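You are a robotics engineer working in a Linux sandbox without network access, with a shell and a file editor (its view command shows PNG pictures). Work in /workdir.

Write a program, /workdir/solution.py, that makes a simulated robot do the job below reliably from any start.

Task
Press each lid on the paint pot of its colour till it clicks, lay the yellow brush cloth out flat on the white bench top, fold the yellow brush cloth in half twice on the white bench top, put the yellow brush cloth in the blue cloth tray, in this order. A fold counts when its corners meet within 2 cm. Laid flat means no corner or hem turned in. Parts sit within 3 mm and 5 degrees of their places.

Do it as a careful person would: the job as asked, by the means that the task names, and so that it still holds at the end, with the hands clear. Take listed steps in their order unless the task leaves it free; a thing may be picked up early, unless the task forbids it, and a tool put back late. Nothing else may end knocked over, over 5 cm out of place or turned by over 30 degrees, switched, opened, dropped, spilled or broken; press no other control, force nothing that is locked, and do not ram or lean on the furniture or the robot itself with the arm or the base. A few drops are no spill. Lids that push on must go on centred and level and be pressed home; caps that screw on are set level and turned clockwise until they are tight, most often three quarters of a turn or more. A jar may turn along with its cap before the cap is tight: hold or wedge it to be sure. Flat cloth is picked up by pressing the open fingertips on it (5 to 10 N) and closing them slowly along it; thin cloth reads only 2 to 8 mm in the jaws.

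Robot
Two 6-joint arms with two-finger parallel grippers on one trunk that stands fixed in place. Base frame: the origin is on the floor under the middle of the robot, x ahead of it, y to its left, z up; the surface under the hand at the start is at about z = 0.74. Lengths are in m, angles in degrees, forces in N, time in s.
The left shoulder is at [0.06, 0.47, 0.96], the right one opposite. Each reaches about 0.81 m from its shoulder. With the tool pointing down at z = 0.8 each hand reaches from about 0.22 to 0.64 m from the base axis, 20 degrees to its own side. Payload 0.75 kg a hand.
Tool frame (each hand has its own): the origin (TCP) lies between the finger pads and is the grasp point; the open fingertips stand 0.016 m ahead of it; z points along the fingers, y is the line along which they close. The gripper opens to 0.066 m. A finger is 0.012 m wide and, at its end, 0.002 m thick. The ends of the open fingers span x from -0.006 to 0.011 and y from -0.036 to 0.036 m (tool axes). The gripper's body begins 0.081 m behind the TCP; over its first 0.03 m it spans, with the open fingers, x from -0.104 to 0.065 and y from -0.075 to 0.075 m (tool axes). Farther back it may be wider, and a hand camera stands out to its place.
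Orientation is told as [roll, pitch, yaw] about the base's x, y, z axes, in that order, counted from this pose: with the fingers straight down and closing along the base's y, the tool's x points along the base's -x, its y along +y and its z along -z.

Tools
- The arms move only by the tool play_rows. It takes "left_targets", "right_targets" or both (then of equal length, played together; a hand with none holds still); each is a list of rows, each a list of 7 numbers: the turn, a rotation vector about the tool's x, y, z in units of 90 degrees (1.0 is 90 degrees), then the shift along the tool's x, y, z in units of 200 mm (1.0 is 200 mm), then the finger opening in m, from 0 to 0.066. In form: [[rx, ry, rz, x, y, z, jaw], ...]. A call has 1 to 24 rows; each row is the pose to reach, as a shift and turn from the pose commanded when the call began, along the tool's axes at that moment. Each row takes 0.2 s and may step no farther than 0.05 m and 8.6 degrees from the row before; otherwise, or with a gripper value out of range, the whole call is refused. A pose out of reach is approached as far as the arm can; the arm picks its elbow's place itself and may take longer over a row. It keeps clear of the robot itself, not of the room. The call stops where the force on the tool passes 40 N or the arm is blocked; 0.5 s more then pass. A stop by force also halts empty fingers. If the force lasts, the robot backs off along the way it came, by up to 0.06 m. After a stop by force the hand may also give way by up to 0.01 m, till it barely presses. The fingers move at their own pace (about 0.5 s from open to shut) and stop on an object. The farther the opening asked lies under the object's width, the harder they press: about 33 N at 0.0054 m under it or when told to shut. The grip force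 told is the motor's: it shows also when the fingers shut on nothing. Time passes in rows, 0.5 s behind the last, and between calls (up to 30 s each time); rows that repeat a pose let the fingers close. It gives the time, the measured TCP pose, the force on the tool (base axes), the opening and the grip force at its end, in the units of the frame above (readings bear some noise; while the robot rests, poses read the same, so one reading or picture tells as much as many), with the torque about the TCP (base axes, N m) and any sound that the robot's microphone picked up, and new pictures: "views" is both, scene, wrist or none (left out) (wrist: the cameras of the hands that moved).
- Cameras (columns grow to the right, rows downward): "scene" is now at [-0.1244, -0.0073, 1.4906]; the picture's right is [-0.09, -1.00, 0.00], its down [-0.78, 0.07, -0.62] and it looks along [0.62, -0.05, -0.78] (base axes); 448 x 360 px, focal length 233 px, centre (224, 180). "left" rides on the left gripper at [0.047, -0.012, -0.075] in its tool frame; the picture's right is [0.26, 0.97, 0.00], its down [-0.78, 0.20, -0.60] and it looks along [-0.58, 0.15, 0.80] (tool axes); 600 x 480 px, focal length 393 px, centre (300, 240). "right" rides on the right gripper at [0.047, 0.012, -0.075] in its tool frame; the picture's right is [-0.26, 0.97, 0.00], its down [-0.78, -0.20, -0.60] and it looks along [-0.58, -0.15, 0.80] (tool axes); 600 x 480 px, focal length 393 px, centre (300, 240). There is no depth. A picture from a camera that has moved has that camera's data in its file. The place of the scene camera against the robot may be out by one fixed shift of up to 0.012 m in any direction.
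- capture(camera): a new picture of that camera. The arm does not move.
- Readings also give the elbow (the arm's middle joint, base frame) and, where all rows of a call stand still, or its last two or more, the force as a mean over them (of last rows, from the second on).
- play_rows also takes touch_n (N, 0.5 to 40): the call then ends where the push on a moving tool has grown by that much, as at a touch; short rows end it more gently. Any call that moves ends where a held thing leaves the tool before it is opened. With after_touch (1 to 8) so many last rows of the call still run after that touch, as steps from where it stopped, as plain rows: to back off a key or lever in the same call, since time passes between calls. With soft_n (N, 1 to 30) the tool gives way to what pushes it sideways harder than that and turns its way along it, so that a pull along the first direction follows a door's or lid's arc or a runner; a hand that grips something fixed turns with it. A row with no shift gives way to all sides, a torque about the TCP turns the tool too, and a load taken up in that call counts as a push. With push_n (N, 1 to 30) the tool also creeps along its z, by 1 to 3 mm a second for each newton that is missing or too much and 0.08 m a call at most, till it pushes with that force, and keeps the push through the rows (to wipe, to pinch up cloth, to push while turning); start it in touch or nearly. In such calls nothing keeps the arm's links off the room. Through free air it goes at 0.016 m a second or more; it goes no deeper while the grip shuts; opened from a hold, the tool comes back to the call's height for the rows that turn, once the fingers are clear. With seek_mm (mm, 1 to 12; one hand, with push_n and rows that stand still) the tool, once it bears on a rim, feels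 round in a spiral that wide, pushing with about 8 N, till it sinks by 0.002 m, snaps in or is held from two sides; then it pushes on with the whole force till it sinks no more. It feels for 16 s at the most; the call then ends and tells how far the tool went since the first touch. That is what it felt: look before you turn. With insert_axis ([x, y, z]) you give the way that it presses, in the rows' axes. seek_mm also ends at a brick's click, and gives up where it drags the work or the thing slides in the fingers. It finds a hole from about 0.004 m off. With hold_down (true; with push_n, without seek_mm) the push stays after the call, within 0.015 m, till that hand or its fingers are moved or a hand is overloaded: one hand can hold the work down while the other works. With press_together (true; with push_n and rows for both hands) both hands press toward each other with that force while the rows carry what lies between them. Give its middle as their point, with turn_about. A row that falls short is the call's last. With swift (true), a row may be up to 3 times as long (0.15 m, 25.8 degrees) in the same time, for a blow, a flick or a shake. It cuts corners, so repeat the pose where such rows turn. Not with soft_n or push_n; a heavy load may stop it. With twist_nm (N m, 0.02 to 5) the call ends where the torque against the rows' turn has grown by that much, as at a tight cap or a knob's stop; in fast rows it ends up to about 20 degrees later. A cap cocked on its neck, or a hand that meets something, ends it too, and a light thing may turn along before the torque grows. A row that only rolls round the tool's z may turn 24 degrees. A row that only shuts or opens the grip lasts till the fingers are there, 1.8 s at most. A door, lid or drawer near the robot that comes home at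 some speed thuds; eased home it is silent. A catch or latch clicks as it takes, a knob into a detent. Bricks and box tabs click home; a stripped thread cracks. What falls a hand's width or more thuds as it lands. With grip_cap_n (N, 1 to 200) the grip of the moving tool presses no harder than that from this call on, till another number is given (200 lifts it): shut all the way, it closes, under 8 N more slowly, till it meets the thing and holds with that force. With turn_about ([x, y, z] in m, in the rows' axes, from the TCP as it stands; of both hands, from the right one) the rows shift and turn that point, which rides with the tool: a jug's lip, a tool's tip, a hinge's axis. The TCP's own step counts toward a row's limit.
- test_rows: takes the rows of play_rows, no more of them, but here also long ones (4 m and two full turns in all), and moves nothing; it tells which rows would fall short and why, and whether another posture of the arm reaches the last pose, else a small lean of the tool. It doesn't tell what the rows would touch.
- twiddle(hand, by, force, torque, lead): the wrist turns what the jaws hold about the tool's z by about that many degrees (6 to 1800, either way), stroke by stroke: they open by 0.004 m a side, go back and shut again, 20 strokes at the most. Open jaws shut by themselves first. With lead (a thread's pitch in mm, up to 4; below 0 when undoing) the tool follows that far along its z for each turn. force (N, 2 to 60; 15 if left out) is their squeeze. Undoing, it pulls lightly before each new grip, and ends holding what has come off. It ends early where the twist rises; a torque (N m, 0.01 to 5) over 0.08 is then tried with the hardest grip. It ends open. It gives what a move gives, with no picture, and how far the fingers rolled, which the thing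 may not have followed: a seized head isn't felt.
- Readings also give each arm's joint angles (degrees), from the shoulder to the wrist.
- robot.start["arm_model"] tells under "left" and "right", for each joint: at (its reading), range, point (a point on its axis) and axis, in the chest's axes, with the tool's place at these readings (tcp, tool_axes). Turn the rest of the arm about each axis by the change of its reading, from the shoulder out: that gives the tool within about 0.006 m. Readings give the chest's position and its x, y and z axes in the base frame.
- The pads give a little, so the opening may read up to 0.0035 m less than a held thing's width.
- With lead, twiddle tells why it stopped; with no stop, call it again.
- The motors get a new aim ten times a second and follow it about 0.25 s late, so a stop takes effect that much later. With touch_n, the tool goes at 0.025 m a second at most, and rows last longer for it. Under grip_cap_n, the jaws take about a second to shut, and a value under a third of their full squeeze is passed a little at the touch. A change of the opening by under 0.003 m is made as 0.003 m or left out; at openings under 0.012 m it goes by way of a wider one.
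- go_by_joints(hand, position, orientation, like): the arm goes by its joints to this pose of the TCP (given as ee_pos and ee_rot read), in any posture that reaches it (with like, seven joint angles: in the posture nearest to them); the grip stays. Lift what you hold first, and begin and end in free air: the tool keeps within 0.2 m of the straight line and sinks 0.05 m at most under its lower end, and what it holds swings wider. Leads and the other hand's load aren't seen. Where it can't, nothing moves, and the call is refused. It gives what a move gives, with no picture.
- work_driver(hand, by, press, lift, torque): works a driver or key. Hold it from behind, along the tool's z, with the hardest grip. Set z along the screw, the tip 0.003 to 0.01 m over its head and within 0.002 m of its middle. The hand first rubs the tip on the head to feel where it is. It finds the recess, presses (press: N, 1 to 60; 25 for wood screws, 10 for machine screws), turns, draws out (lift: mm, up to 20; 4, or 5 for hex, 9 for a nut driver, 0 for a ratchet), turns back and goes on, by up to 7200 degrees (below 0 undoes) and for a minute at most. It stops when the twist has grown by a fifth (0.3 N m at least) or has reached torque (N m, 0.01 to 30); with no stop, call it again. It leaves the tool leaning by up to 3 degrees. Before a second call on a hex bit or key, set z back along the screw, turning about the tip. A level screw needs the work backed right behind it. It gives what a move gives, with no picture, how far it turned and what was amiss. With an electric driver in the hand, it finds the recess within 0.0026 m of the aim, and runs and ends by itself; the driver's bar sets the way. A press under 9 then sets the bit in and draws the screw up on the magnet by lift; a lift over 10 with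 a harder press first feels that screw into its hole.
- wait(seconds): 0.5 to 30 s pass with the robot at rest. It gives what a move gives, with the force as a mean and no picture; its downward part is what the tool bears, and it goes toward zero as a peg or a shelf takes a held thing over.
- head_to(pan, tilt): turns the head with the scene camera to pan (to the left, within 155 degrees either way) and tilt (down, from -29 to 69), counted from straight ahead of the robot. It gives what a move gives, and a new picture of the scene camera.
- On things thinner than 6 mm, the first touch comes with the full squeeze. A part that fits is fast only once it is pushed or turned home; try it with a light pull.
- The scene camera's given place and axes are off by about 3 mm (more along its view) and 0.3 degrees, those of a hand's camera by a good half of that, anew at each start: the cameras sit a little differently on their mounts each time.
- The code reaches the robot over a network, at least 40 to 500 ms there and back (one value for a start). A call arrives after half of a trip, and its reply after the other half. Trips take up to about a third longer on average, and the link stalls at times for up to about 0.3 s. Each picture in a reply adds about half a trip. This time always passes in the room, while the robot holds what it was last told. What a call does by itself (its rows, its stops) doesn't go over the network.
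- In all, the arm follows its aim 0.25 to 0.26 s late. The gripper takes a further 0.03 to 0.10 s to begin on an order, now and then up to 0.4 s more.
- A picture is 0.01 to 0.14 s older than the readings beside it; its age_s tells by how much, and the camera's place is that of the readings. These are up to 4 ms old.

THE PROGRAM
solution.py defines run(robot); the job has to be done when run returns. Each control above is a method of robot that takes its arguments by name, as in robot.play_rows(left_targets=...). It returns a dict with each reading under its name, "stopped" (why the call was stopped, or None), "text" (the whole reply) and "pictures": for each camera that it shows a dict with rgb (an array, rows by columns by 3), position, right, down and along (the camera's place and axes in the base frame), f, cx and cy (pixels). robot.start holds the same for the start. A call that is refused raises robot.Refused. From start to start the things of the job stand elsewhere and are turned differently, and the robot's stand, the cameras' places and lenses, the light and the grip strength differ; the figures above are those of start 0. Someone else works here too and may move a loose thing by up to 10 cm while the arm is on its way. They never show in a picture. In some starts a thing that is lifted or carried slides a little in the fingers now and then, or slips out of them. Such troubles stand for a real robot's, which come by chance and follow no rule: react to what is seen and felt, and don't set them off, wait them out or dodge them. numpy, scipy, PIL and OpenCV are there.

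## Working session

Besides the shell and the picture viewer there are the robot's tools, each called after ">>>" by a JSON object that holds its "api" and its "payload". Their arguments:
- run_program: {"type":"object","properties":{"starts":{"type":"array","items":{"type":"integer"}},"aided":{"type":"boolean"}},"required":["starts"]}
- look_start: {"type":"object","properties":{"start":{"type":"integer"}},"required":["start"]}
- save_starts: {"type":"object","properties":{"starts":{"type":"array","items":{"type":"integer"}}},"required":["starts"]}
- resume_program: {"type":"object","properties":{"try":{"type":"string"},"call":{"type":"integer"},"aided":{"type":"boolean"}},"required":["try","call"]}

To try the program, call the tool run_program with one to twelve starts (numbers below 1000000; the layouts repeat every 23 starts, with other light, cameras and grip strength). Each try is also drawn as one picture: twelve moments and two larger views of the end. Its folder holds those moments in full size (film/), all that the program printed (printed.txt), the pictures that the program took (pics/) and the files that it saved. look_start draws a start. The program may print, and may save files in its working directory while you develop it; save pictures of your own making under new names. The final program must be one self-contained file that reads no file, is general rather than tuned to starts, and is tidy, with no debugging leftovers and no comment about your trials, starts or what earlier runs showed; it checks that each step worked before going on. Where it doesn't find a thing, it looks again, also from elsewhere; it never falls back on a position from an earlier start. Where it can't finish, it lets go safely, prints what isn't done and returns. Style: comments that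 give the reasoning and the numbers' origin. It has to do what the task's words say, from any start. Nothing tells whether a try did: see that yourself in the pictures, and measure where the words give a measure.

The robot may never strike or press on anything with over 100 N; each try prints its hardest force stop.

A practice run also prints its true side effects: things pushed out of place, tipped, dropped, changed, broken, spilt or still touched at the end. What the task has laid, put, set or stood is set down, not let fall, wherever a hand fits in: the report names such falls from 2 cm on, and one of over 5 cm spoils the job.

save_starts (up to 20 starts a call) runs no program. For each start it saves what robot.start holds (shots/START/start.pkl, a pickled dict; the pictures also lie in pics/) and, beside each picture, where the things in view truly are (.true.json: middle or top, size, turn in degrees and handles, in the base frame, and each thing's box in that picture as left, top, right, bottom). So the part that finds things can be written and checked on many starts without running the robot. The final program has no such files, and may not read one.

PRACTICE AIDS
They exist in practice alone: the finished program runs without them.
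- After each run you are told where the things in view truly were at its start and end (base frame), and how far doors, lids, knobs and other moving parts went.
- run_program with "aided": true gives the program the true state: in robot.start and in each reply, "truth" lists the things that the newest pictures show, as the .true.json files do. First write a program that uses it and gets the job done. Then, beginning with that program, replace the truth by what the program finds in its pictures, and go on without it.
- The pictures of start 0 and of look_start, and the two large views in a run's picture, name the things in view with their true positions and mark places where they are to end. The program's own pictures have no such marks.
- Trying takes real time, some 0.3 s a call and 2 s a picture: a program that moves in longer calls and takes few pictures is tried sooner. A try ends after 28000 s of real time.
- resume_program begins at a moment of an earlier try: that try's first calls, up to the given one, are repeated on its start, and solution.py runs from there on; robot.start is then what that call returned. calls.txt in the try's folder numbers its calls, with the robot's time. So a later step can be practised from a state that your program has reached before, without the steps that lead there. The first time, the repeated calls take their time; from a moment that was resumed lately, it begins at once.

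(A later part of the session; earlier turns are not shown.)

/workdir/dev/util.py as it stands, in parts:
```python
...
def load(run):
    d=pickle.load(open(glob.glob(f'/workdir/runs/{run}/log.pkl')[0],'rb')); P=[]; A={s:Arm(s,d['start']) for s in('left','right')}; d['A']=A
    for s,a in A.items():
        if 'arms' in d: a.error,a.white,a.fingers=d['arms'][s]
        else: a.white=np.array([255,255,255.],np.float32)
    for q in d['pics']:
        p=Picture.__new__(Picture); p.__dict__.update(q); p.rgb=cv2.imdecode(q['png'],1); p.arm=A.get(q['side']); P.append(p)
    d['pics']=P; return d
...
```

>>> {"api": "run_program", "payload": {"starts": [0,1,2,5,6,9,11,12,14,15,16,22], "aided": true}}

```text
start 0: the program ran to its end; ended at 1369 s after 665 calls; force stops 0; side effects: brush cloth is still touched; picture: runs/042_start0/film.png
truly, at the start (base frame, m): paint pot strip middle [0.441, 0.382, 0.765], turned -73.0 degrees; blue pot lid middle [0.354, 0.2, 0.754], turned 95.0 degrees; green pot lid middle [0.365, 0.109, 0.754], turned -119.0 degrees; red pot lid middle [0.316, 0.373, 0.751], turned 53.0 degrees; black pot lid middle [0.347, 0.267, 0.754], turned 95.0 degrees; yellow brush cloth middle [0.495, -0.048, 0.763], its own corners [[0.417, -0.129, 0.741], [0.49, -0.067, 0.741], [0.587, 0.026, 0.747], [0.415, -0.086, 0.757]], 22% lying open; white bench top top [0.6, -0.23, 0.74], turned -90.0 degrees; cloth tray top [0.457, -0.447, 0.744], turned -116.0 degrees; paint pot board middle [0.395, 0.238, 0.744], turned -85.0 degrees
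truly, at the end (base frame, m): paint pot strip middle [0.441, 0.382, 0.765], turned -73.0 degrees; blue pot lid middle [0.354, 0.2, 0.754], turned 95.0 degrees; green pot lid middle [0.366, 0.113, 0.754], turned -113.0 degrees; red pot lid middle [0.316, 0.373, 0.751], turned 53.0 degrees; black pot lid middle [0.347, 0.267, 0.754], turned 95.0 degrees; yellow brush cloth middle [0.422, -0.02, 1.101], its own corners [[0.44, -0.033, 1.255], [0.443, -0.07, 0.98], [0.425, -0.019, 0.867], [0.388, -0.101, 1.084]], 9% lying open; white bench top top [0.6, -0.23, 0.74], turned -90.0 degrees; cloth tray top [0.443, -0.473, 0.744], turned -115.0 degrees; paint pot board middle [0.395, 0.238, 0.744], turned -85.0 degrees
dev time cap

start 1: the program ran to its end; ended at 1145 s after 517 calls; force stops 0; side effects: cloth tray was pushed out of place; brush cloth is still touched; picture: runs/042_start1/film.png
truly, at the start (base frame, m): paint pot strip middle [0.415, 0.245, 0.766], turned -88.0 degrees; blue pot lid middle [0.326, 0.188, 0.754], turned 130.0 degrees; green pot lid middle [0.283, 0.111, 0.751], turned -8.0 degrees; red pot lid middle [0.313, 0.384, 0.751], turned 33.0 degrees; black pot lid middle [0.302, 0.278, 0.754], turned 169.0 degrees; yellow brush cloth middle [0.441, -0.131, 0.762], its own corners [[0.371, -0.217, 0.745], [0.437, -0.145, 0.741], [0.508, -0.043, 0.741], [0.352, -0.172, 0.753]], 21% lying open; white bench top top [0.6, -0.23, 0.74], turned -90.0 degrees; cloth tray top [0.461, -0.383, 0.744], turned -103.0 degrees; paint pot board middle [0.37, 0.243, 0.744], turned -88.0 degrees; blue cloth tray middle [0.461, -0.383, 0.752], turned -103.0 degrees
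truly, at the end (base frame, m): paint pot strip middle [0.415, 0.245, 0.766], turned -88.0 degrees; blue pot lid middle [0.326, 0.188, 0.754], turned 130.0 degrees; green pot lid middle [0.283, 0.111, 0.751], turned -8.0 degrees; red pot lid middle [0.313, 0.384, 0.751], turned 33.0 degrees; black pot lid middle [0.302, 0.278, 0.754], turned 169.0 degrees; yellow brush cloth middle [0.437, -0.092, 0.754], its own corners [[0.486, -0.046, 0.741], [0.355, -0.099, 0.742], [0.442, -0.086, 0.751], [0.534, -0.045, 0.743]], 18% lying open; white bench top top [0.6, -0.23, 0.74], turned -90.0 degrees; cloth tray top [0.443, -0.458, 0.744], turned -103.0 degrees; paint pot board middle [0.37, 0.243, 0.744], turned -88.0 degrees; blue cloth tray middle [0.443, -0.458, 0.752], turned -103.0 degrees
dev time cap

start 2: the program ran to its end; ended at 1323 s after 663 calls; force stops 0; side effects: brush cloth is still touched; picture: runs/042_start2/film.png
truly, at the start (base frame, m): paint pot strip middle [0.428, 0.344, 0.766], turned -94.0 degrees; blue pot lid middle [0.278, 0.209, 0.754], turned 9.0 degrees; green pot lid middle [0.33, 0.284, 0.754], turned 89.0 degrees; red pot lid middle [0.317, 0.375, 0.753], turned -51.0 degrees; black pot lid middle [0.385, 0.122, 0.754], turned 164.0 degrees; yellow brush cloth middle [0.47, -0.113, 0.763], its own corners [[0.386, -0.194, 0.742], [0.472, -0.141, 0.741], [0.557, -0.053, 0.741], [0.376, -0.109, 0.75]], 23% lying open; white bench top top [0.6, -0.23, 0.74], turned -90.0 degrees; cloth tray top [0.418, -0.507, 0.744], turned -78.0 degrees; paint pot board middle [0.361, 0.234, 0.744], turned -96.0 degrees
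truly, at the end (base frame, m): paint pot strip middle [0.428, 0.344, 0.766], turned -94.0 degrees; blue pot lid middle [0.278, 0.209, 0.754], turned 9.0 degrees; green pot lid middle [0.33, 0.284, 0.754], turned 89.0 degrees; red pot lid middle [0.317, 0.375, 0.753], turned -51.0 degrees; black pot lid middle [0.385, 0.122, 0.754], turned 164.0 degrees; yellow brush cloth middle [0.425, -0.027, 1.229], its own corners [[0.445, 0.052, 1.267], [0.471, -0.035, 1.026], [0.358, -0.004, 1.025], [0.436, -0.028, 1.339]], 13% lying open; white bench top top [0.6, -0.23, 0.74], turned -90.0 degrees; cloth tray top [0.418, -0.507, 0.744], turned -78.0 degrees; blue cloth tray middle [0.418, -0.507, 0.752], turned -78.0 degrees
dev time cap

start 5: the program ran to its end; ended at 1140 s after 513 calls; force stops 0; side effects: none; picture: runs/042_start5/film.png
truly, at the start (base frame, m): paint pot strip middle [0.426, 0.234, 0.766], turned -88.0 degrees; blue pot lid middle [0.309, 0.18, 0.754], turned 90.0 degrees; green pot lid middle [0.31, 0.107, 0.752], turned 35.0 degrees; red pot lid middle [0.35, 0.344, 0.754], turned 146.0 degrees; black pot lid middle [0.335, 0.264, 0.754], turned 92.0 degrees; yellow brush cloth middle [0.437, -0.137, 0.761], its own corners [[0.36, -0.217, 0.749], [0.459, -0.159, 0.741], [0.505, -0.061, 0.741], [0.34, -0.154, 0.746]], 23% lying open; white bench top top [0.6, -0.23, 0.74], turned -90.0 degrees; cloth tray top [0.449, -0.436, 0.744], turned -90.0 degrees; paint pot board middle [0.381, 0.232, 0.744], turned -88.0 degrees
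truly, at the end (base frame, m): paint pot strip middle [0.427, 0.236, 0.766], turned -88.0 degrees; blue pot lid middle [0.31, 0.183, 0.754], turned 90.0 degrees; green pot lid middle [0.308, 0.121, 0.754], turned 60.0 degrees; red pot lid middle [0.352, 0.347, 0.754], turned 146.0 degrees; black pot lid middle [0.336, 0.267, 0.754], turned 92.0 degrees; yellow brush cloth middle [0.379, -0.117, 0.741], its own corners [[0.586, -0.266, 0.745], [0.204, -0.22, 0.741], [0.182, 0.025, 0.717], [0.559, -0.008, 0.741]], 95% lying open; white bench top top [0.6, -0.23, 0.74], turned -90.0 degrees; cloth tray top [0.449, -0.436, 0.744], turned -90.0 degrees; paint pot board middle [0.383, 0.236, 0.744], turned -88.0 degrees; blue cloth tray middle [0.449, -0.436, 0.752], turned -90.0 degrees
dev time cap

start 6: the program ran to its end; ended at 1267 s after 591 calls; force stops 0; side effects: brush cloth is still touched; picture: runs/042_start6/film.png
truly, at the start (base frame, m): paint pot strip middle [0.396, 0.242, 0.766], turned -87.0 degrees; blue pot lid middle [0.308, 0.204, 0.754], turned 93.0 degrees; green pot lid middle [0.315, 0.095, 0.751], turned -37.0 degrees; red pot lid middle [0.278, 0.362, 0.754], turned 68.0 degrees; black pot lid middle [0.304, 0.272, 0.754], turned 93.0 degrees; yellow brush cloth middle [0.481, -0.093, 0.763], its own corners [[0.381, -0.157, 0.75], [0.492, -0.104, 0.741], [0.528, -0.017, 0.741], [0.378, -0.1, 0.741]], 22% lying open; white bench top top [0.6, -0.23, 0.74], turned -90.0 degrees; cloth tray top [0.447, -0.472, 0.744], turned -66.0 degrees; paint pot board middle [0.351, 0.24, 0.744], turned -87.0 degrees
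truly, at the end (base frame, m): paint pot strip middle [0.396, 0.242, 0.766], turned -87.0 degrees; blue pot lid middle [0.308, 0.204, 0.754], turned 93.0 degrees; green pot lid middle [0.316, 0.097, 0.751], turned -35.0 degrees; red pot lid middle [0.278, 0.362, 0.754], turned 68.0 degrees; black pot lid middle [0.304, 0.272, 0.754], turned 93.0 degrees; yellow brush cloth middle [0.446, -0.092, 0.759], its own corners [[0.478, -0.189, 0.796], [0.475, 0.01, 0.747], [0.484, 0.042, 0.808], [0.48, -0.129, 0.741]], 21% lying open; cloth tray top [0.447, -0.472, 0.744], turned -66.0 degrees; paint pot board middle [0.351, 0.24, 0.744], turned -87.0 degrees; blue cloth tray middle [0.447, -0.472, 0.752], turned -66.0 degrees
dev time cap

start 9: the program ran to its end; ended at 1216 s after 613 calls; force stops 0; side effects: brush cloth is still touched; picture: runs/042_start9/film.png
truly, at the start (base frame, m): paint pot strip middle [0.409, 0.333, 0.766], turned -92.0 degrees; blue pot lid middle [0.3, 0.222, 0.754], turned -128.0 degrees; green pot lid middle [0.293, 0.149, 0.752], turned -167.0 degrees; red pot lid middle [0.287, 0.357, 0.751], turned 94.0 degrees; black pot lid middle [0.34, 0.295, 0.754], turned 90.0 degrees; yellow brush cloth middle [0.452, -0.032, 0.764], its own corners [[0.368, -0.106, 0.741], [0.451, -0.045, 0.741], [0.52, 0.058, 0.741], [0.35, -0.055, 0.741]], 20% lying open; white bench top top [0.6, -0.23, 0.74], turned -90.0 degrees; cloth tray top [0.421, -0.414, 0.744], turned -85.0 degrees; paint pot board middle [0.385, 0.26, 0.744], turned -90.0 degrees
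truly, at the end (base frame, m): paint pot strip middle [0.409, 0.333, 0.766], turned -92.0 degrees; blue pot lid middle [0.3, 0.222, 0.754], turned -128.0 degrees; green pot lid middle [0.293, 0.149, 0.752], turned -167.0 degrees; red pot lid middle [0.287, 0.357, 0.751], turned 94.0 degrees; black pot lid middle [0.34, 0.295, 0.754], turned 90.0 degrees; yellow brush cloth middle [0.404, -0.09, 1.0], its own corners [[0.4, 0.149, 1.097], [0.389, -0.161, 0.849], [0.414, -0.333, 1.055], [0.415, -0.016, 0.864]], 19% lying open; cloth tray top [0.423, -0.435, 0.744], turned -85.0 degrees; paint pot board middle [0.385, 0.26, 0.744], turned -90.0 degrees; blue cloth tray middle [0.423, -0.435, 0.752], turned -85.0 degrees
dev time cap

start 11: the program ran to its end; ended at 1256 s after 619 calls; force stops 0; side effects: brush cloth is still touched; picture: runs/042_start11/film.png
truly, at the start (base frame, m): paint pot strip middle [0.423, 0.255, 0.766], turned 89.0 degrees; blue pot lid middle [0.281, 0.1, 0.751], turned -78.0 degrees; green pot lid middle [0.353, 0.101, 0.754], turned -89.0 degrees; red pot lid middle [0.31, 0.375, 0.751], turned 111.0 degrees; black pot lid middle [0.284, 0.267, 0.754], turned -50.0 degrees; yellow brush cloth middle [0.457, -0.088, 0.762], its own corners [[0.377, -0.17, 0.745], [0.474, -0.104, 0.741], [0.532, -0.009, 0.741], [0.395, -0.103, 0.761]], 24% lying open; white bench top top [0.6, -0.23, 0.74], turned -90.0 degrees; cloth tray top [0.461, -0.425, 0.744], turned -93.0 degrees; paint pot board middle [0.358, 0.237, 0.744], turned -82.0 degrees
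truly, at the end (base frame, m): paint pot strip middle [0.423, 0.255, 0.766], turned 89.0 degrees; blue pot lid middle [0.281, 0.1, 0.751], turned -78.0 degrees; green pot lid middle [0.353, 0.101, 0.754], turned -89.0 degrees; red pot lid middle [0.31, 0.375, 0.751], turned 111.0 degrees; black pot lid middle [0.284, 0.267, 0.754], turned -50.0 degrees; yellow brush cloth middle [0.423, -0.036, 1.048], its own corners [[0.407, 0.04, 0.948], [0.449, -0.037, 1.176], [0.5, -0.053, 1.012], [0.414, -0.072, 0.837]], 12% lying open; cloth tray top [0.461, -0.425, 0.744], turned -93.0 degrees; paint pot board middle [0.358, 0.237, 0.744], turned -82.0 degrees; blue cloth tray middle [0.461, -0.425, 0.752], turned -93.0 degrees
dev time cap

start 12: the program ran to its end; ended at 1159 s after 504 calls; force stops 0; side effects: brush cloth is still touched; picture: runs/042_start12/film.png
truly, at the start (base frame, m): paint pot strip middle [0.413, 0.337, 0.766], turned 93.0 degrees; blue pot lid middle [0.344, 0.267, 0.754], turned 39.0 degrees; green pot lid middle [0.356, 0.13, 0.754], turned -127.0 degrees; red pot lid middle [0.277, 0.351, 0.754], turned 132.0 degrees; black pot lid middle [0.45, 0.157, 0.754], turned -163.0 degrees; yellow brush cloth middle [0.444, -0.067, 0.758], its own corners [[0.359, -0.143, 0.741], [0.433, -0.085, 0.741], [0.505, 0.021, 0.741], [0.309, -0.038, 0.741]], 27% lying open; white bench top top [0.6, -0.23, 0.74], turned -90.0 degrees; cloth tray top [0.441, -0.393, 0.744], turned -83.0 degrees; paint pot board middle [0.362, 0.25, 0.744], turned -86.0 degrees; blue cloth tray middle [0.441, -0.393, 0.752], turned -83.0 degrees
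truly, at the end (base frame, m): paint pot strip middle [0.413, 0.337, 0.766], turned 93.0 degrees; blue pot lid middle [0.344, 0.267, 0.754], turned 39.0 degrees; green pot lid middle [0.356, 0.13, 0.754], turned -127.0 degrees; red pot lid middle [0.277, 0.351, 0.754], turned 132.0 degrees; black pot lid middle [0.45, 0.157, 0.754], turned -163.0 degrees; yellow brush cloth middle [0.528, -0.054, 0.763], its own corners [[0.439, -0.171, 0.741], [0.515, 0.165, 0.833], [0.361, -0.004, 0.744], [0.663, -0.25, 0.762]], 51% lying open; paint pot board middle [0.362, 0.25, 0.744], turned -86.0 degrees; small green canvas middle [0.891, 0.27, 0.748], turned -176.0 degrees; blue cloth tray middle [0.449, -0.436, 0.752], turned -83.0 degrees
dev time cap

start 14: the program ran to its end; ended at 1171 s after 536 calls; force stops 0; side effects: brush cloth is still touched; picture: runs/042_start14/film.png
truly, at the start (base frame, m): paint pot strip middle [0.447, 0.351, 0.766], turned 83.0 degrees; blue pot lid middle [0.34, 0.212, 0.754], turned 90.0 degrees; green pot lid middle [0.341, 0.144, 0.754], turned 90.0 degrees; red pot lid middle [0.447, 0.161, 0.754], turned 44.0 degrees; black pot lid middle [0.34, 0.28, 0.754], turned 90.0 degrees; yellow brush cloth middle [0.505, -0.092, 0.765], its own corners [[0.442, -0.18, 0.744], [0.517, -0.102, 0.741], [0.56, -0.021, 0.741], [0.42, -0.057, 0.741]], 20% lying open; white bench top top [0.6, -0.23, 0.74], turned -90.0 degrees; cloth tray top [0.419, -0.444, 0.744], turned -104.0 degrees; paint pot board middle [0.385, 0.246, 0.744], turned -90.0 degrees
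truly, at the end (base frame, m): paint pot strip middle [0.447, 0.351, 0.766], turned 83.0 degrees; blue pot lid middle [0.34, 0.212, 0.754], turned 90.0 degrees; green pot lid middle [0.341, 0.144, 0.754], turned 90.0 degrees; red pot lid middle [0.447, 0.161, 0.754], turned 44.0 degrees; black pot lid middle [0.34, 0.28, 0.754], turned 90.0 degrees; yellow brush cloth middle [0.454, -0.022, 1.283], its own corners [[0.437, -0.037, 1.244], [0.438, -0.036, 1.244], [0.422, -0.077, 1.193], [0.429, -0.05, 1.202]], 9% lying open; white bench top top [0.6, -0.23, 0.74], turned -90.0 degrees; cloth tray top [0.416, -0.454, 0.744], turned -103.0 degrees
dev time cap

start 15: the program ran to its end; ended at 1113 s after 579 calls; force stops 0; side effects: brush cloth is still touched; picture: runs/042_start15/film.png
truly, at the start (base frame, m): paint pot strip middle [0.457, 0.332, 0.764], turned 96.0 degrees; blue pot lid middle [0.271, 0.199, 0.753], turned -78.0 degrees; green pot lid middle [0.344, 0.152, 0.754], turned 94.0 degrees; red pot lid middle [0.329, 0.351, 0.754], turned 130.0 degrees; black pot lid middle [0.316, 0.268, 0.754], turned 91.0 degrees; yellow brush cloth middle [0.457, -0.088, 0.762], its own corners [[0.377, -0.17, 0.745], [0.474, -0.104, 0.741], [0.532, -0.009, 0.741], [0.395, -0.103, 0.761]], 24% lying open; white bench top top [0.6, -0.23, 0.74], turned -90.0 degrees; cloth tray top [0.428, -0.404, 0.744], turned -100.0 degrees; paint pot board middle [0.362, 0.235, 0.744], turned -89.0 degrees
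truly, at the end (base frame, m): paint pot strip middle [0.457, 0.332, 0.764], turned 96.0 degrees; blue pot lid middle [0.271, 0.199, 0.753], turned -78.0 degrees; green pot lid middle [0.344, 0.152, 0.754], turned 94.0 degrees; red pot lid middle [0.329, 0.351, 0.754], turned 130.0 degrees; black pot lid middle [0.316, 0.268, 0.754], turned 91.0 degrees; yellow brush cloth middle [0.494, -0.008, 0.747], its own corners [[0.517, -0.098, 0.774], [0.511, -0.093, 0.753], [0.573, -0.106, 0.741], [0.572, -0.096, 0.75]], 26% lying open; white bench top top [0.6, -0.23, 0.74], turned -90.0 degrees; cloth tray top [0.421, -0.443, 0.744], turned -100.0 degrees; paint pot board middle [0.362, 0.235, 0.744], turned -89.0 degrees; blue cloth tray middle [0.421, -0.443, 0.752], turned -100.0 degrees; small green canvas middle [0.891, 0.27, 0.748], turned -176.0 degrees
dev time cap

start 16: the program ran to its end; ended at 1213 s after 555 calls; force stops 0; side effects: brush cloth is still touched; picture: runs/042_start16/film.png
truly, at the start (base frame, m): paint pot strip middle [0.462, 0.214, 0.764], turned -90.0 degrees; blue pot lid middle [0.333, 0.217, 0.754], turned 61.0 degrees; green pot lid middle [0.388, 0.369, 0.754], turned -153.0 degrees; red pot lid middle [0.294, 0.376, 0.752], turned 138.0 degrees; black pot lid middle [0.325, 0.297, 0.754], turned 12.0 degrees; yellow brush cloth middle [0.457, -0.088, 0.762], its own corners [[0.377, -0.17, 0.745], [0.474, -0.104, 0.741], [0.532, -0.009, 0.741], [0.395, -0.103, 0.761]], 24% lying open; white bench top top [0.6, -0.23, 0.74], turned -90.0 degrees; cloth tray top [0.439, -0.505, 0.744], turned -104.0 degrees; paint pot board middle [0.364, 0.241, 0.744], turned -86.0 degrees
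truly, at the end (base frame, m): paint pot strip middle [0.462, 0.214, 0.764], turned -90.0 degrees; blue pot lid middle [0.333, 0.217, 0.754], turned 61.0 degrees; green pot lid middle [0.388, 0.369, 0.754], turned -153.0 degrees; red pot lid middle [0.294, 0.376, 0.752], turned 138.0 degrees; black pot lid middle [0.325, 0.297, 0.754], turned 12.0 degrees; yellow brush cloth middle [0.54, -0.043, 0.759], its own corners [[0.653, -0.192, 0.773], [0.373, -0.014, 0.747], [0.522, 0.176, 0.82], [0.429, -0.143, 0.742]], 48% lying open; white bench top top [0.6, -0.23, 0.74], turned -90.0 degrees; cloth tray top [0.439, -0.505, 0.744], turned -104.0 degrees; paint pot board middle [0.364, 0.241, 0.744], turned -86.0 degrees; small green canvas middle [0.891, 0.27, 0.748], turned -176.0 degrees
dev time cap

start 22: the program ran to its end; ended at 1191 s after 594 calls; force stops 0; side effects: brush cloth is still touched; picture: runs/042_start22/film.png
truly, at the start (base frame, m): paint pot strip middle [0.456, 0.234, 0.764], turned -81.0 degrees; blue pot lid middle [0.317, 0.209, 0.754], turned 94.0 degrees; green pot lid middle [0.361, 0.108, 0.752], turned -127.0 degrees; red pot lid middle [0.307, 0.344, 0.754], turned 94.0 degrees; black pot lid middle [0.278, 0.14, 0.753], turned -110.0 degrees; yellow brush cloth middle [0.457, -0.088, 0.762], its own corners [[0.377, -0.17, 0.745], [0.474, -0.104, 0.741], [0.532, -0.009, 0.741], [0.395, -0.103, 0.761]], 24% lying open; white bench top top [0.6, -0.23, 0.74], turned -90.0 degrees; cloth tray top [0.421, -0.439, 0.744], turned -93.0 degrees; paint pot board middle [0.359, 0.246, 0.744], turned -86.0 degrees
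truly, at the end (base frame, m): paint pot strip middle [0.456, 0.234, 0.764], turned -81.0 degrees; blue pot lid middle [0.317, 0.209, 0.754], turned 94.0 degrees; green pot lid middle [0.362, 0.108, 0.752], turned -127.0 degrees; red pot lid middle [0.307, 0.344, 0.754], turned 94.0 degrees; black pot lid middle [0.278, 0.14, 0.753], turned -110.0 degrees; yellow brush cloth middle [0.447, -0.129, 0.847], its own corners [[0.404, -0.166, 0.985], [0.595, -0.261, 0.741], [0.368, -0.194, 0.741], [0.408, 0.033, 1.006]], 30% lying open; cloth tray top [0.421, -0.439, 0.744], turned -93.0 degrees; paint pot board middle [0.359, 0.246, 0.744], turned -86.0 degrees; blue cloth tray middle [0.421, -0.439, 0.752], turned -93.0 degrees
dev time cap
```

```bash
cd /workdir; RE="VARIANT|F1 (rolled|fold)|F2 (rolled|fold|bring|in tray)|CHECK|SETBACK|REFUSED|Error" N=135 dev/sm 042 0 1 2 5 6 9 11 12 14 15 16 22 | sed -E 's/ open [0-9.]+//; s/ at \[[^]]*\]//'
```

```text
== 0
199 448s VARIANT 6 K 0.02 S 0.004
223 490s F1 rolled L [-7 1] R [-15 8] z [ 2 15 18 1] max 17/24 base 296 top 0.758
235 509s F1 fold_first L [-6 1] R [-11 7] z [ 2 10 16 1] max 13/20 base 298 top 0.756
235 509s CHECK ok
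268 575s F2 rolled [-6 1] [-14 22] [-23 -19] z [2 2 3 9] max 42/43 top 0.766
279 593s F2 fold_second [-6 1] [-14 22] [-24 -26] z [1 2 2 7] max 49/50 top 0.762
279 593s SETBACK the corners of a fold don't meet check_fold<passes<_run_code<_run_module_as_main
291 620s F2 bring_to_tray [-5 2] [-11 24] [-27 -23] z [1 2 2 7] max 50/50 top 0.762
320 676s F2 in tray [-7 0] [-18 12] [-15 -29] z [ 5 6 7 10] max 42/42 top 0.768
456 966s VARIANT 6 K 0.035 S 0.009
484 1014s F1 rolled L [-9 6] R [-10 10] z [ 1 13 17 4] max 14/19 base 293 top 0.757
496 1034s F1 fold_first L [-7 5] R [-7 10] z [ 3 9 14 3] max 12/16 base 296 top 0.754
496 1034s CHECK ok
530 1101s F2 rolled [-7 6] [-9 5] [-4 0] z [1 3 5 7] max 10/11 top 0.771
542 1121s F2 fold_second [-7 6] [-9 4] [-2 -1] z [1 3 4 6] max 9/10 top 0.771
542 1121s CHECK ok
556 1150s F2 bring_to_tray [-6 6] [-9 4] [-2 -1] z [1 3 4 7] max 9/10 top 0.772
586 1203s F2 in tray [-6 0] [-8 -3] [ 21 -26] z [5 7 8 9] max 37/37 top 0.772
== 1
108 248s SETBACK a pose is out of reach swing<leave_to<hand_over<hold_diagonal<hold_open
156 354s SETBACK a pose is out of reach swing<leave_to<hand_over<hold_diagonal<hold_open
271 611s SETBACK a pose is out of reach swing<leave_to<hand_over<hold_diagonal<hold_open
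316 704s SETBACK the cloth hangs too low take_tail<take_tail<hold_diagonal<hold_open<spread
396 889s SETBACK a pose is out of reach swing<leave_to<hand_over<hold_diagonal<hold_open
445 988s SETBACK a pose is out of reach swing<leave_to<hand_over<hold_diagonal<hold_open
491 1091s SETBACK a pose is out of reach swing<leave_to<hand_over<hold_diagonal<hold_open
== 2
200 429s VARIANT 2 K 0.02 S 0.009
226 473s F1 rolled L [-4 8] R [-7 15] z [ 1 9 20 1] max 17/25 base 289 top 0.76
238 492s F1 fold_first L [-5 9] R [-4 16] z [ 1 8 17 1] max 16/23 base 291 top 0.759
238 492s SETBACK the corners of a fold don't meet check_fold<passes<_run_code<_run_module_as_main
272 559s F2 rolled [-5 13] [-4 9] [ 3 -13] z [ 1 1 6 10] max 28/29 top 0.763
284 579s F2 fold_second [-5 13] [-3 9] [ 3 -14] z [ 1 2 3 10] max 29/30 top 0.763
284 579s CHECK ok
298 608s F2 bring_to_tray [-5 14] [-2 9] [ 3 -14] z [ 1 2 3 10] max 30/31 top 0.763
327 658s F2 in tray [-5 2] [-3 0] [ 23 -34] z [ 5 6 8 10] max 46/46 top 0.766
477 969s VARIANT 2 K 0.035 S 0.004
505 1016s F1 rolled L [-15 -7] R [-24 -2] z [ 1 12 15 12] max 24/24 base 294 top 0.758
517 1035s F1 fold_first L [-16 -7] R [-24 0] z [ 1 12 13 9] max 24/24 base 297 top 0.758
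517 1035s SETBACK the corners of a fold don't meet check_fold<passes<_run_code<_run_module_as_main
550 1099s F2 rolled [-15 -7] [-22 22] [-17 19] z [1 4 9 6] max 31/32 top 0.764
562 1119s F2 fold_second [-15 -7] [-21 22] [-16 18] z [1 3 8 5] max 30/31 top 0.764
562 1119s SETBACK the corners of a fold don't meet check_fold<passes<_run_code<_run_module_as_main
575 1147s F2 bring_to_tray [-14 -5] [-18 25] [-11 21] z [1 3 8 6] max 31/31 top 0.765
606 1202s F2 in tray [-14 -6] [-26 25] [-15 5] z [ 5 7 11 12] max 36/37 top 0.78
== 5
46 99s SETBACK a pose is out of reach swing<leave_to<hand_over<hold_diagonal<hold_open
94 201s SETBACK a pose is out of reach swing<leave_to<hand_over<hold_diagonal<hold_open
234 513s SETBACK the cloth isn't in the fingers still_held<take_near_end<spread<_run_code<_run_module_as_main
354 790s SETBACK a pose is out of reach swing<leave_to<hand_over<hold_diagonal<hold_open
407 904s SETBACK a pose is out of reach swing<leave_to<hand_over<hold_diagonal<hold_open
== 6
172 351s VARIANT 6 K 0.02 S 0.004
201 401s F1 rolled L [-8 -2] R [-8 9] z [ 1 15 12 1] max 12/16 base 293 top 0.755
213 421s F1 fold_first L [-6 -3] R [-8 9] z [ 1 12 11 1] max 12/16 base 296 top 0.753
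213 421s CHECK ok
245 485s F2 rolled [-3 -3] [-4 -4] [-1 -8] z [ 1 5 7 11] max 8/13 top 0.769
257 505s F2 fold_second [-3 -3] [-5 -4] [ 0 -8] z [1 5 6 7] max 8/10 top 0.769
257 505s CHECK ok
270 533s F2 bring_to_tray [-3 -3] [-4 -4] [ 1 -9] z [1 4 6 7] max 9/10 top 0.769
298 582s F2 in tray [-2 -1] [-4 -3] [ 5 -16] z [ 5 8 10 11] max 17/18 top 0.773
590 1262s SETBACK the cloth's free corners don't hang down lay_flaps<hold_short_side<hold_open<spread<_run_code
== 9
132 266s VARIANT 22 K 0.035 S 0.004
159 308s F1 rolled L [-12 1] R [-7 13] z [ 1 15 16 1] max 15/21 base 291 top 0.756
171 326s F1 fold_first L [-9 1] R [-8 14] z [ 1 11 15 1] max 16/21 base 294 top 0.755
171 326s CHECK ok
207 390s F2 rolled [-7 2] [-18 4] [-6 -1] z [1 5 4 9] max 18/18 top 0.763
219 409s F2 fold_second [-7 2] [-17 5] [-6 0] z [1 5 4 8] max 17/18 top 0.762
219 409s CHECK ok
233 435s F2 bring_to_tray [-7 2] [-17 5] [-6 -1] z [1 5 4 8] max 18/18 top 0.761
262 482s F2 in tray [-5 1] [-8 4] [ 2 -22] z [ 5 9 9 12] max 28/28 top 0.775
546 1080s SETBACK the cloth doesn't hang open hold_open<spread<_run_code<_run_module_as_main
== 11
162 308s VARIANT 11 K 0.02 S 0.009
190 354s F1 rolled L [-5 11] R [-9 18] z [ 1 9 24 1] max 20/31 base 289 top 0.764
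202 374s F1 fold_first L [-3 12] R [-4 16] z [ 1 8 19 1] max 16/24 base 289 top 0.759
202 374s CHECK ok
234 436s F2 rolled [-1 10] [ 2 -5] [ -65 -129] z [ 1 3 4 10] max 153/154 top 0.773
245 454s F2 fold_second [-1 10] [ 3 -5] [ -65 -129] z [ 1 4 4 10] max 153/153 top 0.773
245 454s SETBACK the corners of a fold don't meet check_fold<passes<_run_code<_run_module_as_main
245 454s SETBACK bad fold 2 _run_code<_run_module_as_main
289 539s SETBACK a pose is out of reach swing<leave_to<hand_over<hold_diagonal<hold_open
372 716s SETBACK a pose is out of reach swing<leave_to<hand_over<hold_diagonal<hold_open
419 818s SETBACK a pose is out of reach swing<leave_to<hand_over<hold_diagonal<hold_open
467 923s SETBACK a pose is out of reach swing<leave_to<hand_over<hold_diagonal<hold_open
561 1128s SETBACK a pose is out of reach swing<leave_to<hand_over<hold_diagonal<hold_open
== 12
357 807s SETBACK the cloth doesn't hang open hold_open<spread<_run_code<_run_module_as_main
== 14
236 547s VARIANT 14 K 0.02 S 0.004
263 597s F1 rolled L [-6 2] R [-2 13] z [ 1 10 14 3] max 13/17 base 294 top 0.754
275 617s F1 fold_first L [-4 3] R [-1 12] z [ 1 7 15 3] max 12/17 base 294 top 0.755
275 617s CHECK ok
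308 686s F2 rolled [-4 5] [ 4 -10] [ 5 -14] z [ 1 3 3 18] max 21/26 top 0.764
320 707s F2 fold_second [-2 6] [ 6 -10] [ 6 -8] z [ 1 3 3 11] max 18/18 top 0.765
320 707s CHECK ok
334 736s F2 bring_to_tray [-2 7] [ 6 -12] [ 2 -9] z [ 1 3 2 14] max 20/20 top 0.775
363 789s F2 in tray [-4 4] [ 13 -22] [ 10 -20] z [ 5 8 5 15] max 31/31 top 0.77
496 1080s SETBACK a pose is out of reach swing<leave_to<hand_over<hold_diagonal<hold_open
536 1171s SETBACK the hands would touch each other keep_apart<move<go<_go2<shift
== 15
71 128s SETBACK a pose is out of reach swing<leave_to<hand_over<hold_diagonal<hold_open
119 217s SETBACK a pose is out of reach swing<leave_to<hand_over<hold_diagonal<hold_open
230 454s SETBACK a pose is out of reach swing<leave_to<hand_over<hold_diagonal<hold_open
276 541s SETBACK a pose is out of reach swing<leave_to<hand_over<hold_diagonal<hold_open
322 635s SETBACK a pose is out of reach swing<leave_to<hand_over<hold_diagonal<hold_open
368 724s SETBACK a pose is out of reach swing<leave_to<hand_over<hold_diagonal<hold_open
518 1007s VARIANT 14 K 0.035 S 0.004
546 1050s F1 rolled L [-14 1] R [-10 10] z [ 1 15 14 1] max 14/20 base 295 top 0.757
558 1068s F1 fold_first L [-11 0] R [-8 10] z [ 1 12 12 1] max 13/17 base 297 top 0.756
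558 1068s CHECK ok
== 16
273 623s VARIANT 16 K 0.02 S 0.009
299 670s F1 rolled L [-7 4] R [-7 12] z [ 4 10 10 4] max 14/15 base 293 top 0.759
311 689s F1 fold_first L [-6 4] R [-5 11] z [4 8 9 4] max 12/13 base 295 top 0.755
311 689s CHECK ok
345 758s F2 rolled [-7 6] [-3 6] [ 1 -3] z [ 2 3 9 13] max 11/15 top 0.761
356 776s F2 fold_second [-7 6] [-3 6] [ 1 -3] z [ 2 3 9 13] max 11/15 top 0.761
356 776s CHECK ok
370 806s F2 bring_to_tray [-6 6] [-3 6] [ 2 -5] z [ 2 3 9 14] max 13/17 top 0.761
405 871s F2 in tray [-6 -2] [-4 1] [ 23 -22] z [ 6 7 12 9] max 35/35 top 0.785
== 22
109 233s SETBACK the cloth doesn't lie flat spread<_run_code<_run_module_as_main
126 253s VARIANT 22 K 0.035 S 0.009
153 297s F1 rolled L [-3 6] R [-10 15] z [ 1 10 6 2] max 18/18 base 289 top 0.758
165 315s F1 fold_first L [-3 7] R [-6 13] z [1 9 5 2] max 14/15 base 291 top 0.757
165 315s CHECK ok
195 372s F2 rolled [-2 7] [-8 8] [0 2] z [ 1 1 11 8] max 11/15 top 0.767
207 390s F2 fold_second [-2 7] [-8 8] [0 2] z [ 1 1 11 8] max 11/15 top 0.767
207 390s CHECK ok
220 415s F2 bring_to_tray [-1 7] [-7 8] [2 2] z [ 1 1 11 8] max 10/14 top 0.767
248 461s F2 in tray [28 -3] [26 -4] [ 30 -16] z [ 5 6 12 9] max 33/34 top 0.779
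319 595s SETBACK the cloth isn't in the fingers still_held<shake<lay_flaps<hold_short_side<hold_open
```

```bash
cd /workdir/dev; cat v17.py | head -40; cat v16.py; RE="EDGE|moved|PINCH take_edge|F2|bring|TRAY" N=170 ./sm 042 16 6
```

```text
# zooms round the packet: v17.py COLS HALF CAMS run:tagregex ...
from util import *
import sys
ims=[];lab=[]; H=float(sys.argv[2])
for r in sys.argv[4:]:
    r,tag=r.split(':',1); d=load(r)
    for p in d['pics']:
        t=p.truth.get('yellow brush cloth')
        if p.side[0] in sys.argv[3] and t and re.fullmatch(tag,p.tag):
            o=np.array(t['own_corners']); k=(o.mean(0)*.3+.7*np.array(t['centre'])) if H>.08 else o.mean(0); u,v=p.pixels(k); s=int(H*p.focal/norm(k-p.position))
            if not(0<u<600 and 0<v<480) or s>399: continue
            im=np.pad(p.rgb,((400,400),(400,400),(0,0)))[int(v)+400-s:int(v)+400+s,int(u)+400-s:int(u)+400+s]; z=480/(2*s); im=cv2.resize(im,(480,480),interpolation=cv2.INTER_CUBIC)
            for c in o: cv2.circle(im,tuple(((p.pixels(c)-[int(u)-s,int(v)-s])*z).astype(int).clip(-999,9999).tolist()),2,(0,0,255),-1)
            ims.append(im); lab.append('%s %d %s %s'%(r[-2:],p.n,p.tag[-12:],p.side[0]))
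c=int(sys.argv[1]); sheet(ims,'a',c,1900//c,lab)
from util import *
import sys
ims=[];lab=[]
for r in sys.argv[2:]:
    r,ns=r.split(':'); d=load(r); ns=[int(n) for n in ns.split(',')]
    for p in d['pics']:
        if p.n in ns:
            im=p.rgb.copy(); t=p.truth.get('yellow brush cloth')
            if t:
                for c in np.array(t['own_corners']): cv2.circle(im,tuple(p.pixels(c).astype(int).clip(-999,9999).tolist()),2 if p.side=='scene' else 3,(0,0,255),-1)
            ims.append(im); lab.append('%s %d %s %s'%(r[-2:],p.n,p.tag,p.side[0]))
c=int(sys.argv[1]); sheet(ims,'a',c,1900//c,lab)
== 16
10 12s TRAY [ 0.4349 -0.5055] left -0.355 yaw -15 2 true [0.439, -0.505] -0.362 -14 open 0.24 d [117 111 167 71 224 81] top 0.809
279 641s PINCH take_edge [2.3, 2.3]
282 641s EDGE left pin 0.042 from tip (in,aside,up) [-2 29 -2]
282 641s EDGE right pin 0.042 from tip (in,aside,up) [-10 -18 8]
282 641s moved [-6 -1] [33 -2] [22 8] [-6 0]
328 733s PINCH take_edge [9.1, 2.7]
331 733s EDGE left pin 0.044 from tip (in,aside,up)
331 733s EDGE right pin 0.044 from tip (in,aside,up) [ -2 -23 34] [ -4 -29 -3]
331 733s moved [-3 6] [-3 6] [28 9] [37 9]
338 744s F2 held [-7 6] [ -7 -46] [ 1 -48] z [ 4 5 54 19] max 54/71 at [ 579 -109] open 0.26 top 0.794
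345 758s F2 rolled [-7 6] [-3 6] [ 1 -3] z [ 2 3 9 13] max 11/15 at [ 579 -110] open 0.27 top 0.761
356 776s F2 fold_second [-7 6] [-3 6] [ 1 -3] z [ 2 3 9 13] max 11/15 at [ 579 -110] open 0.27 top 0.761
370 806s bring_to_tray:bring_to_tray share 0.26 [217 149] yaw -23 gaps 6 8 4 12 seams 457 open 0.27 d [13 7 9 13 17 10] top 0.761
370 806s F2 bring_to_tray [-6 6] [-3 6] [ 2 -5] z [ 2 3 9 14] max 13/17 at [ 611 -255] open 0.27 top 0.761
382 838s PINCH take_edge [3.4]
384 838s EDGE right pin 0.038 from tip (in,aside,up)
384 838s moved [ 1 -6] [ 1 -7] [ 1 -7] [-1 -4]
404 871s TRAY [ 0.4355 -0.5066] left -0.356 yaw -15 4 true [0.439, -0.505] -0.362 -14 open 0.27 d [35 6 6 32 35 7] top 0.785
405 871s F2 in tray [-6 -2] [-4 1] [ 23 -22] z [ 6 7 12 9] max 35/35 at [ 494 -411] open 0.27 top 0.785
427 902s TRAY [ 0.4354 -0.5066] left -0.356 yaw -15 4 true [0.439, -0.505] -0.362 -14 open 0.27 d [35 6 6 32 35 7] top 0.785
== 6
62 95s TRAY [ 0.4464 -0.469 ] left -0.303 yaw 24 2 true [0.447, -0.472] -0.312 24 open 0.22 d [123 94 171 58 203 114] top 0.806
178 368s PINCH take_edge [2.4, 2.2]
181 368s EDGE left pin 0.042 from tip (in,aside,up) [ 3 24 0]
181 368s EDGE right pin 0.042 from tip (in,aside,up) [ 0 -25 -2]
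181 368s moved [-7 0] [40 -3] [38 6] [-7 0]
230 464s PINCH take_edge [9.2, 4.4]
233 464s EDGE left pin 0.044 from tip (in,aside,up)
233 464s EDGE right pin 0.044 from tip (in,aside,up) [ -2 -12 16] [ -6 -27 -6]
233 464s moved [-2 11] [-2 11] [30 16] [36 10]
238 472s F2 held [-5 -3] [-18 -49] [ -2 -51] z [ 1 11 34 12] max 52/62 at [ 575 -105] open 0.26 top 0.783
245 485s F2 rolled [-3 -3] [-4 -4] [-1 -8] z [ 1 5 7 11] max 8/13 at [ 577 -104] open 0.26 top 0.769
257 505s F2 fold_second [-3 -3] [-5 -4] [ 0 -8] z [1 5 6 7] max 8/10 at [ 577 -104] open 0.27 top 0.769
270 533s bring_to_tray:bring_to_tray share 0.26 [213 148] yaw 17 gaps 8 8 1 6 seams 142 open 0.27 d [ 5 2 7 10 8 7] top 0.769
270 533s F2 bring_to_tray [-3 -3] [-4 -4] [ 1 -9] z [1 4 6 7] max 9/10 at [ 430 -163] open 0.27 top 0.769
281 558s PINCH take_edge [2.8]
283 558s EDGE right pin 0.038 from tip (in,aside,up)
283 558s moved [7 0] [6 1] [6 1] [ 5 -1]
297 582s TRAY [ 0.4464 -0.4691] left -0.304 yaw 24 2 true [0.447, -0.472] -0.312 24 open 0.27 d [ 4 3 16 18 7 17] top 0.773
298 582s F2 in tray [-2 -1] [-4 -3] [ 5 -16] z [ 5 8 10 11] max 17/18 at [ 502 -366] open 0.27 top 0.773
314 601s TRAY [ 0.4466 -0.4691] left -0.303 yaw 24 2 true [0.447, -0.472] -0.312 24 open 0.27 d [ 4 3 16 18 7 17] top 0.773
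```

```bash
cd /workdir/dev; python3 - <<'E'
from util import *
for s in (16,0,22):
    d=load('042_start%d'%s); print(s,[(p.n,p.tag,p.side[0]) for p in d['pics'] if re.search('close|pinched|tray',p.tag)][-16:])
E
python3 v17.py 4 .15 lr '042_start16:bring.*|tray' '042_start22:bring.*|tray'
```

```text
16 [(376, 'closebench', 'r'), (383, 'pinched', 'r'), (384, 'pinched', 's'), (392, 'tray', 's'), (395, 'tray', 'r'), (398, 'tray', 'r'), (401, 'tray', 'r'), (404, 'tray', 'r'), (405, 'in tray', 's'), (408, 'closetray', 'r'), (411, 'closetray', 'r'), (415, 'tray', 's'), (418, 'tray', 'r'), (421, 'tray', 'r'), (424, 'tray', 'r'), (427, 'tray', 'r')]
0 [(554, 'bring_to_tray:bring_to_tray', 'l'), (555, 'bring_to_tray:bring_to_tray', 'r'), (556, 'bring_to_tray:bring_to_tray', 's'), (559, 'closebench', 'r'), (562, 'closebench', 'r'), (570, 'pinched', 'r'), (571, 'pinched', 's'), (579, 'tray', 's'), (582, 'tray', 'r'), (585, 'tray', 'r'), (586, 'in tray', 's'), (589, 'closetray', 'r'), (592, 'closetray', 'r'), (596, 'tray', 's'), (599, 'tray', 'r'), (602, 'tray', 'r')]
22 [(223, 'closebench', 'r'), (226, 'closebench', 'r'), (232, 'pinched', 'r'), (233, 'pinched', 's'), (241, 'tray', 's'), (244, 'tray', 'r'), (247, 'tray', 'r'), (248, 'in tray', 's'), (251, 'closetray', 'r'), (254, 'closetray', 'r'), (258, 'tray', 's'), (261, 'tray', 'r'), (264, 'tray', 'r'), (327, 'tray', 's'), (330, 'tray', 'r'), (333, 'tray', 'r')]
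```

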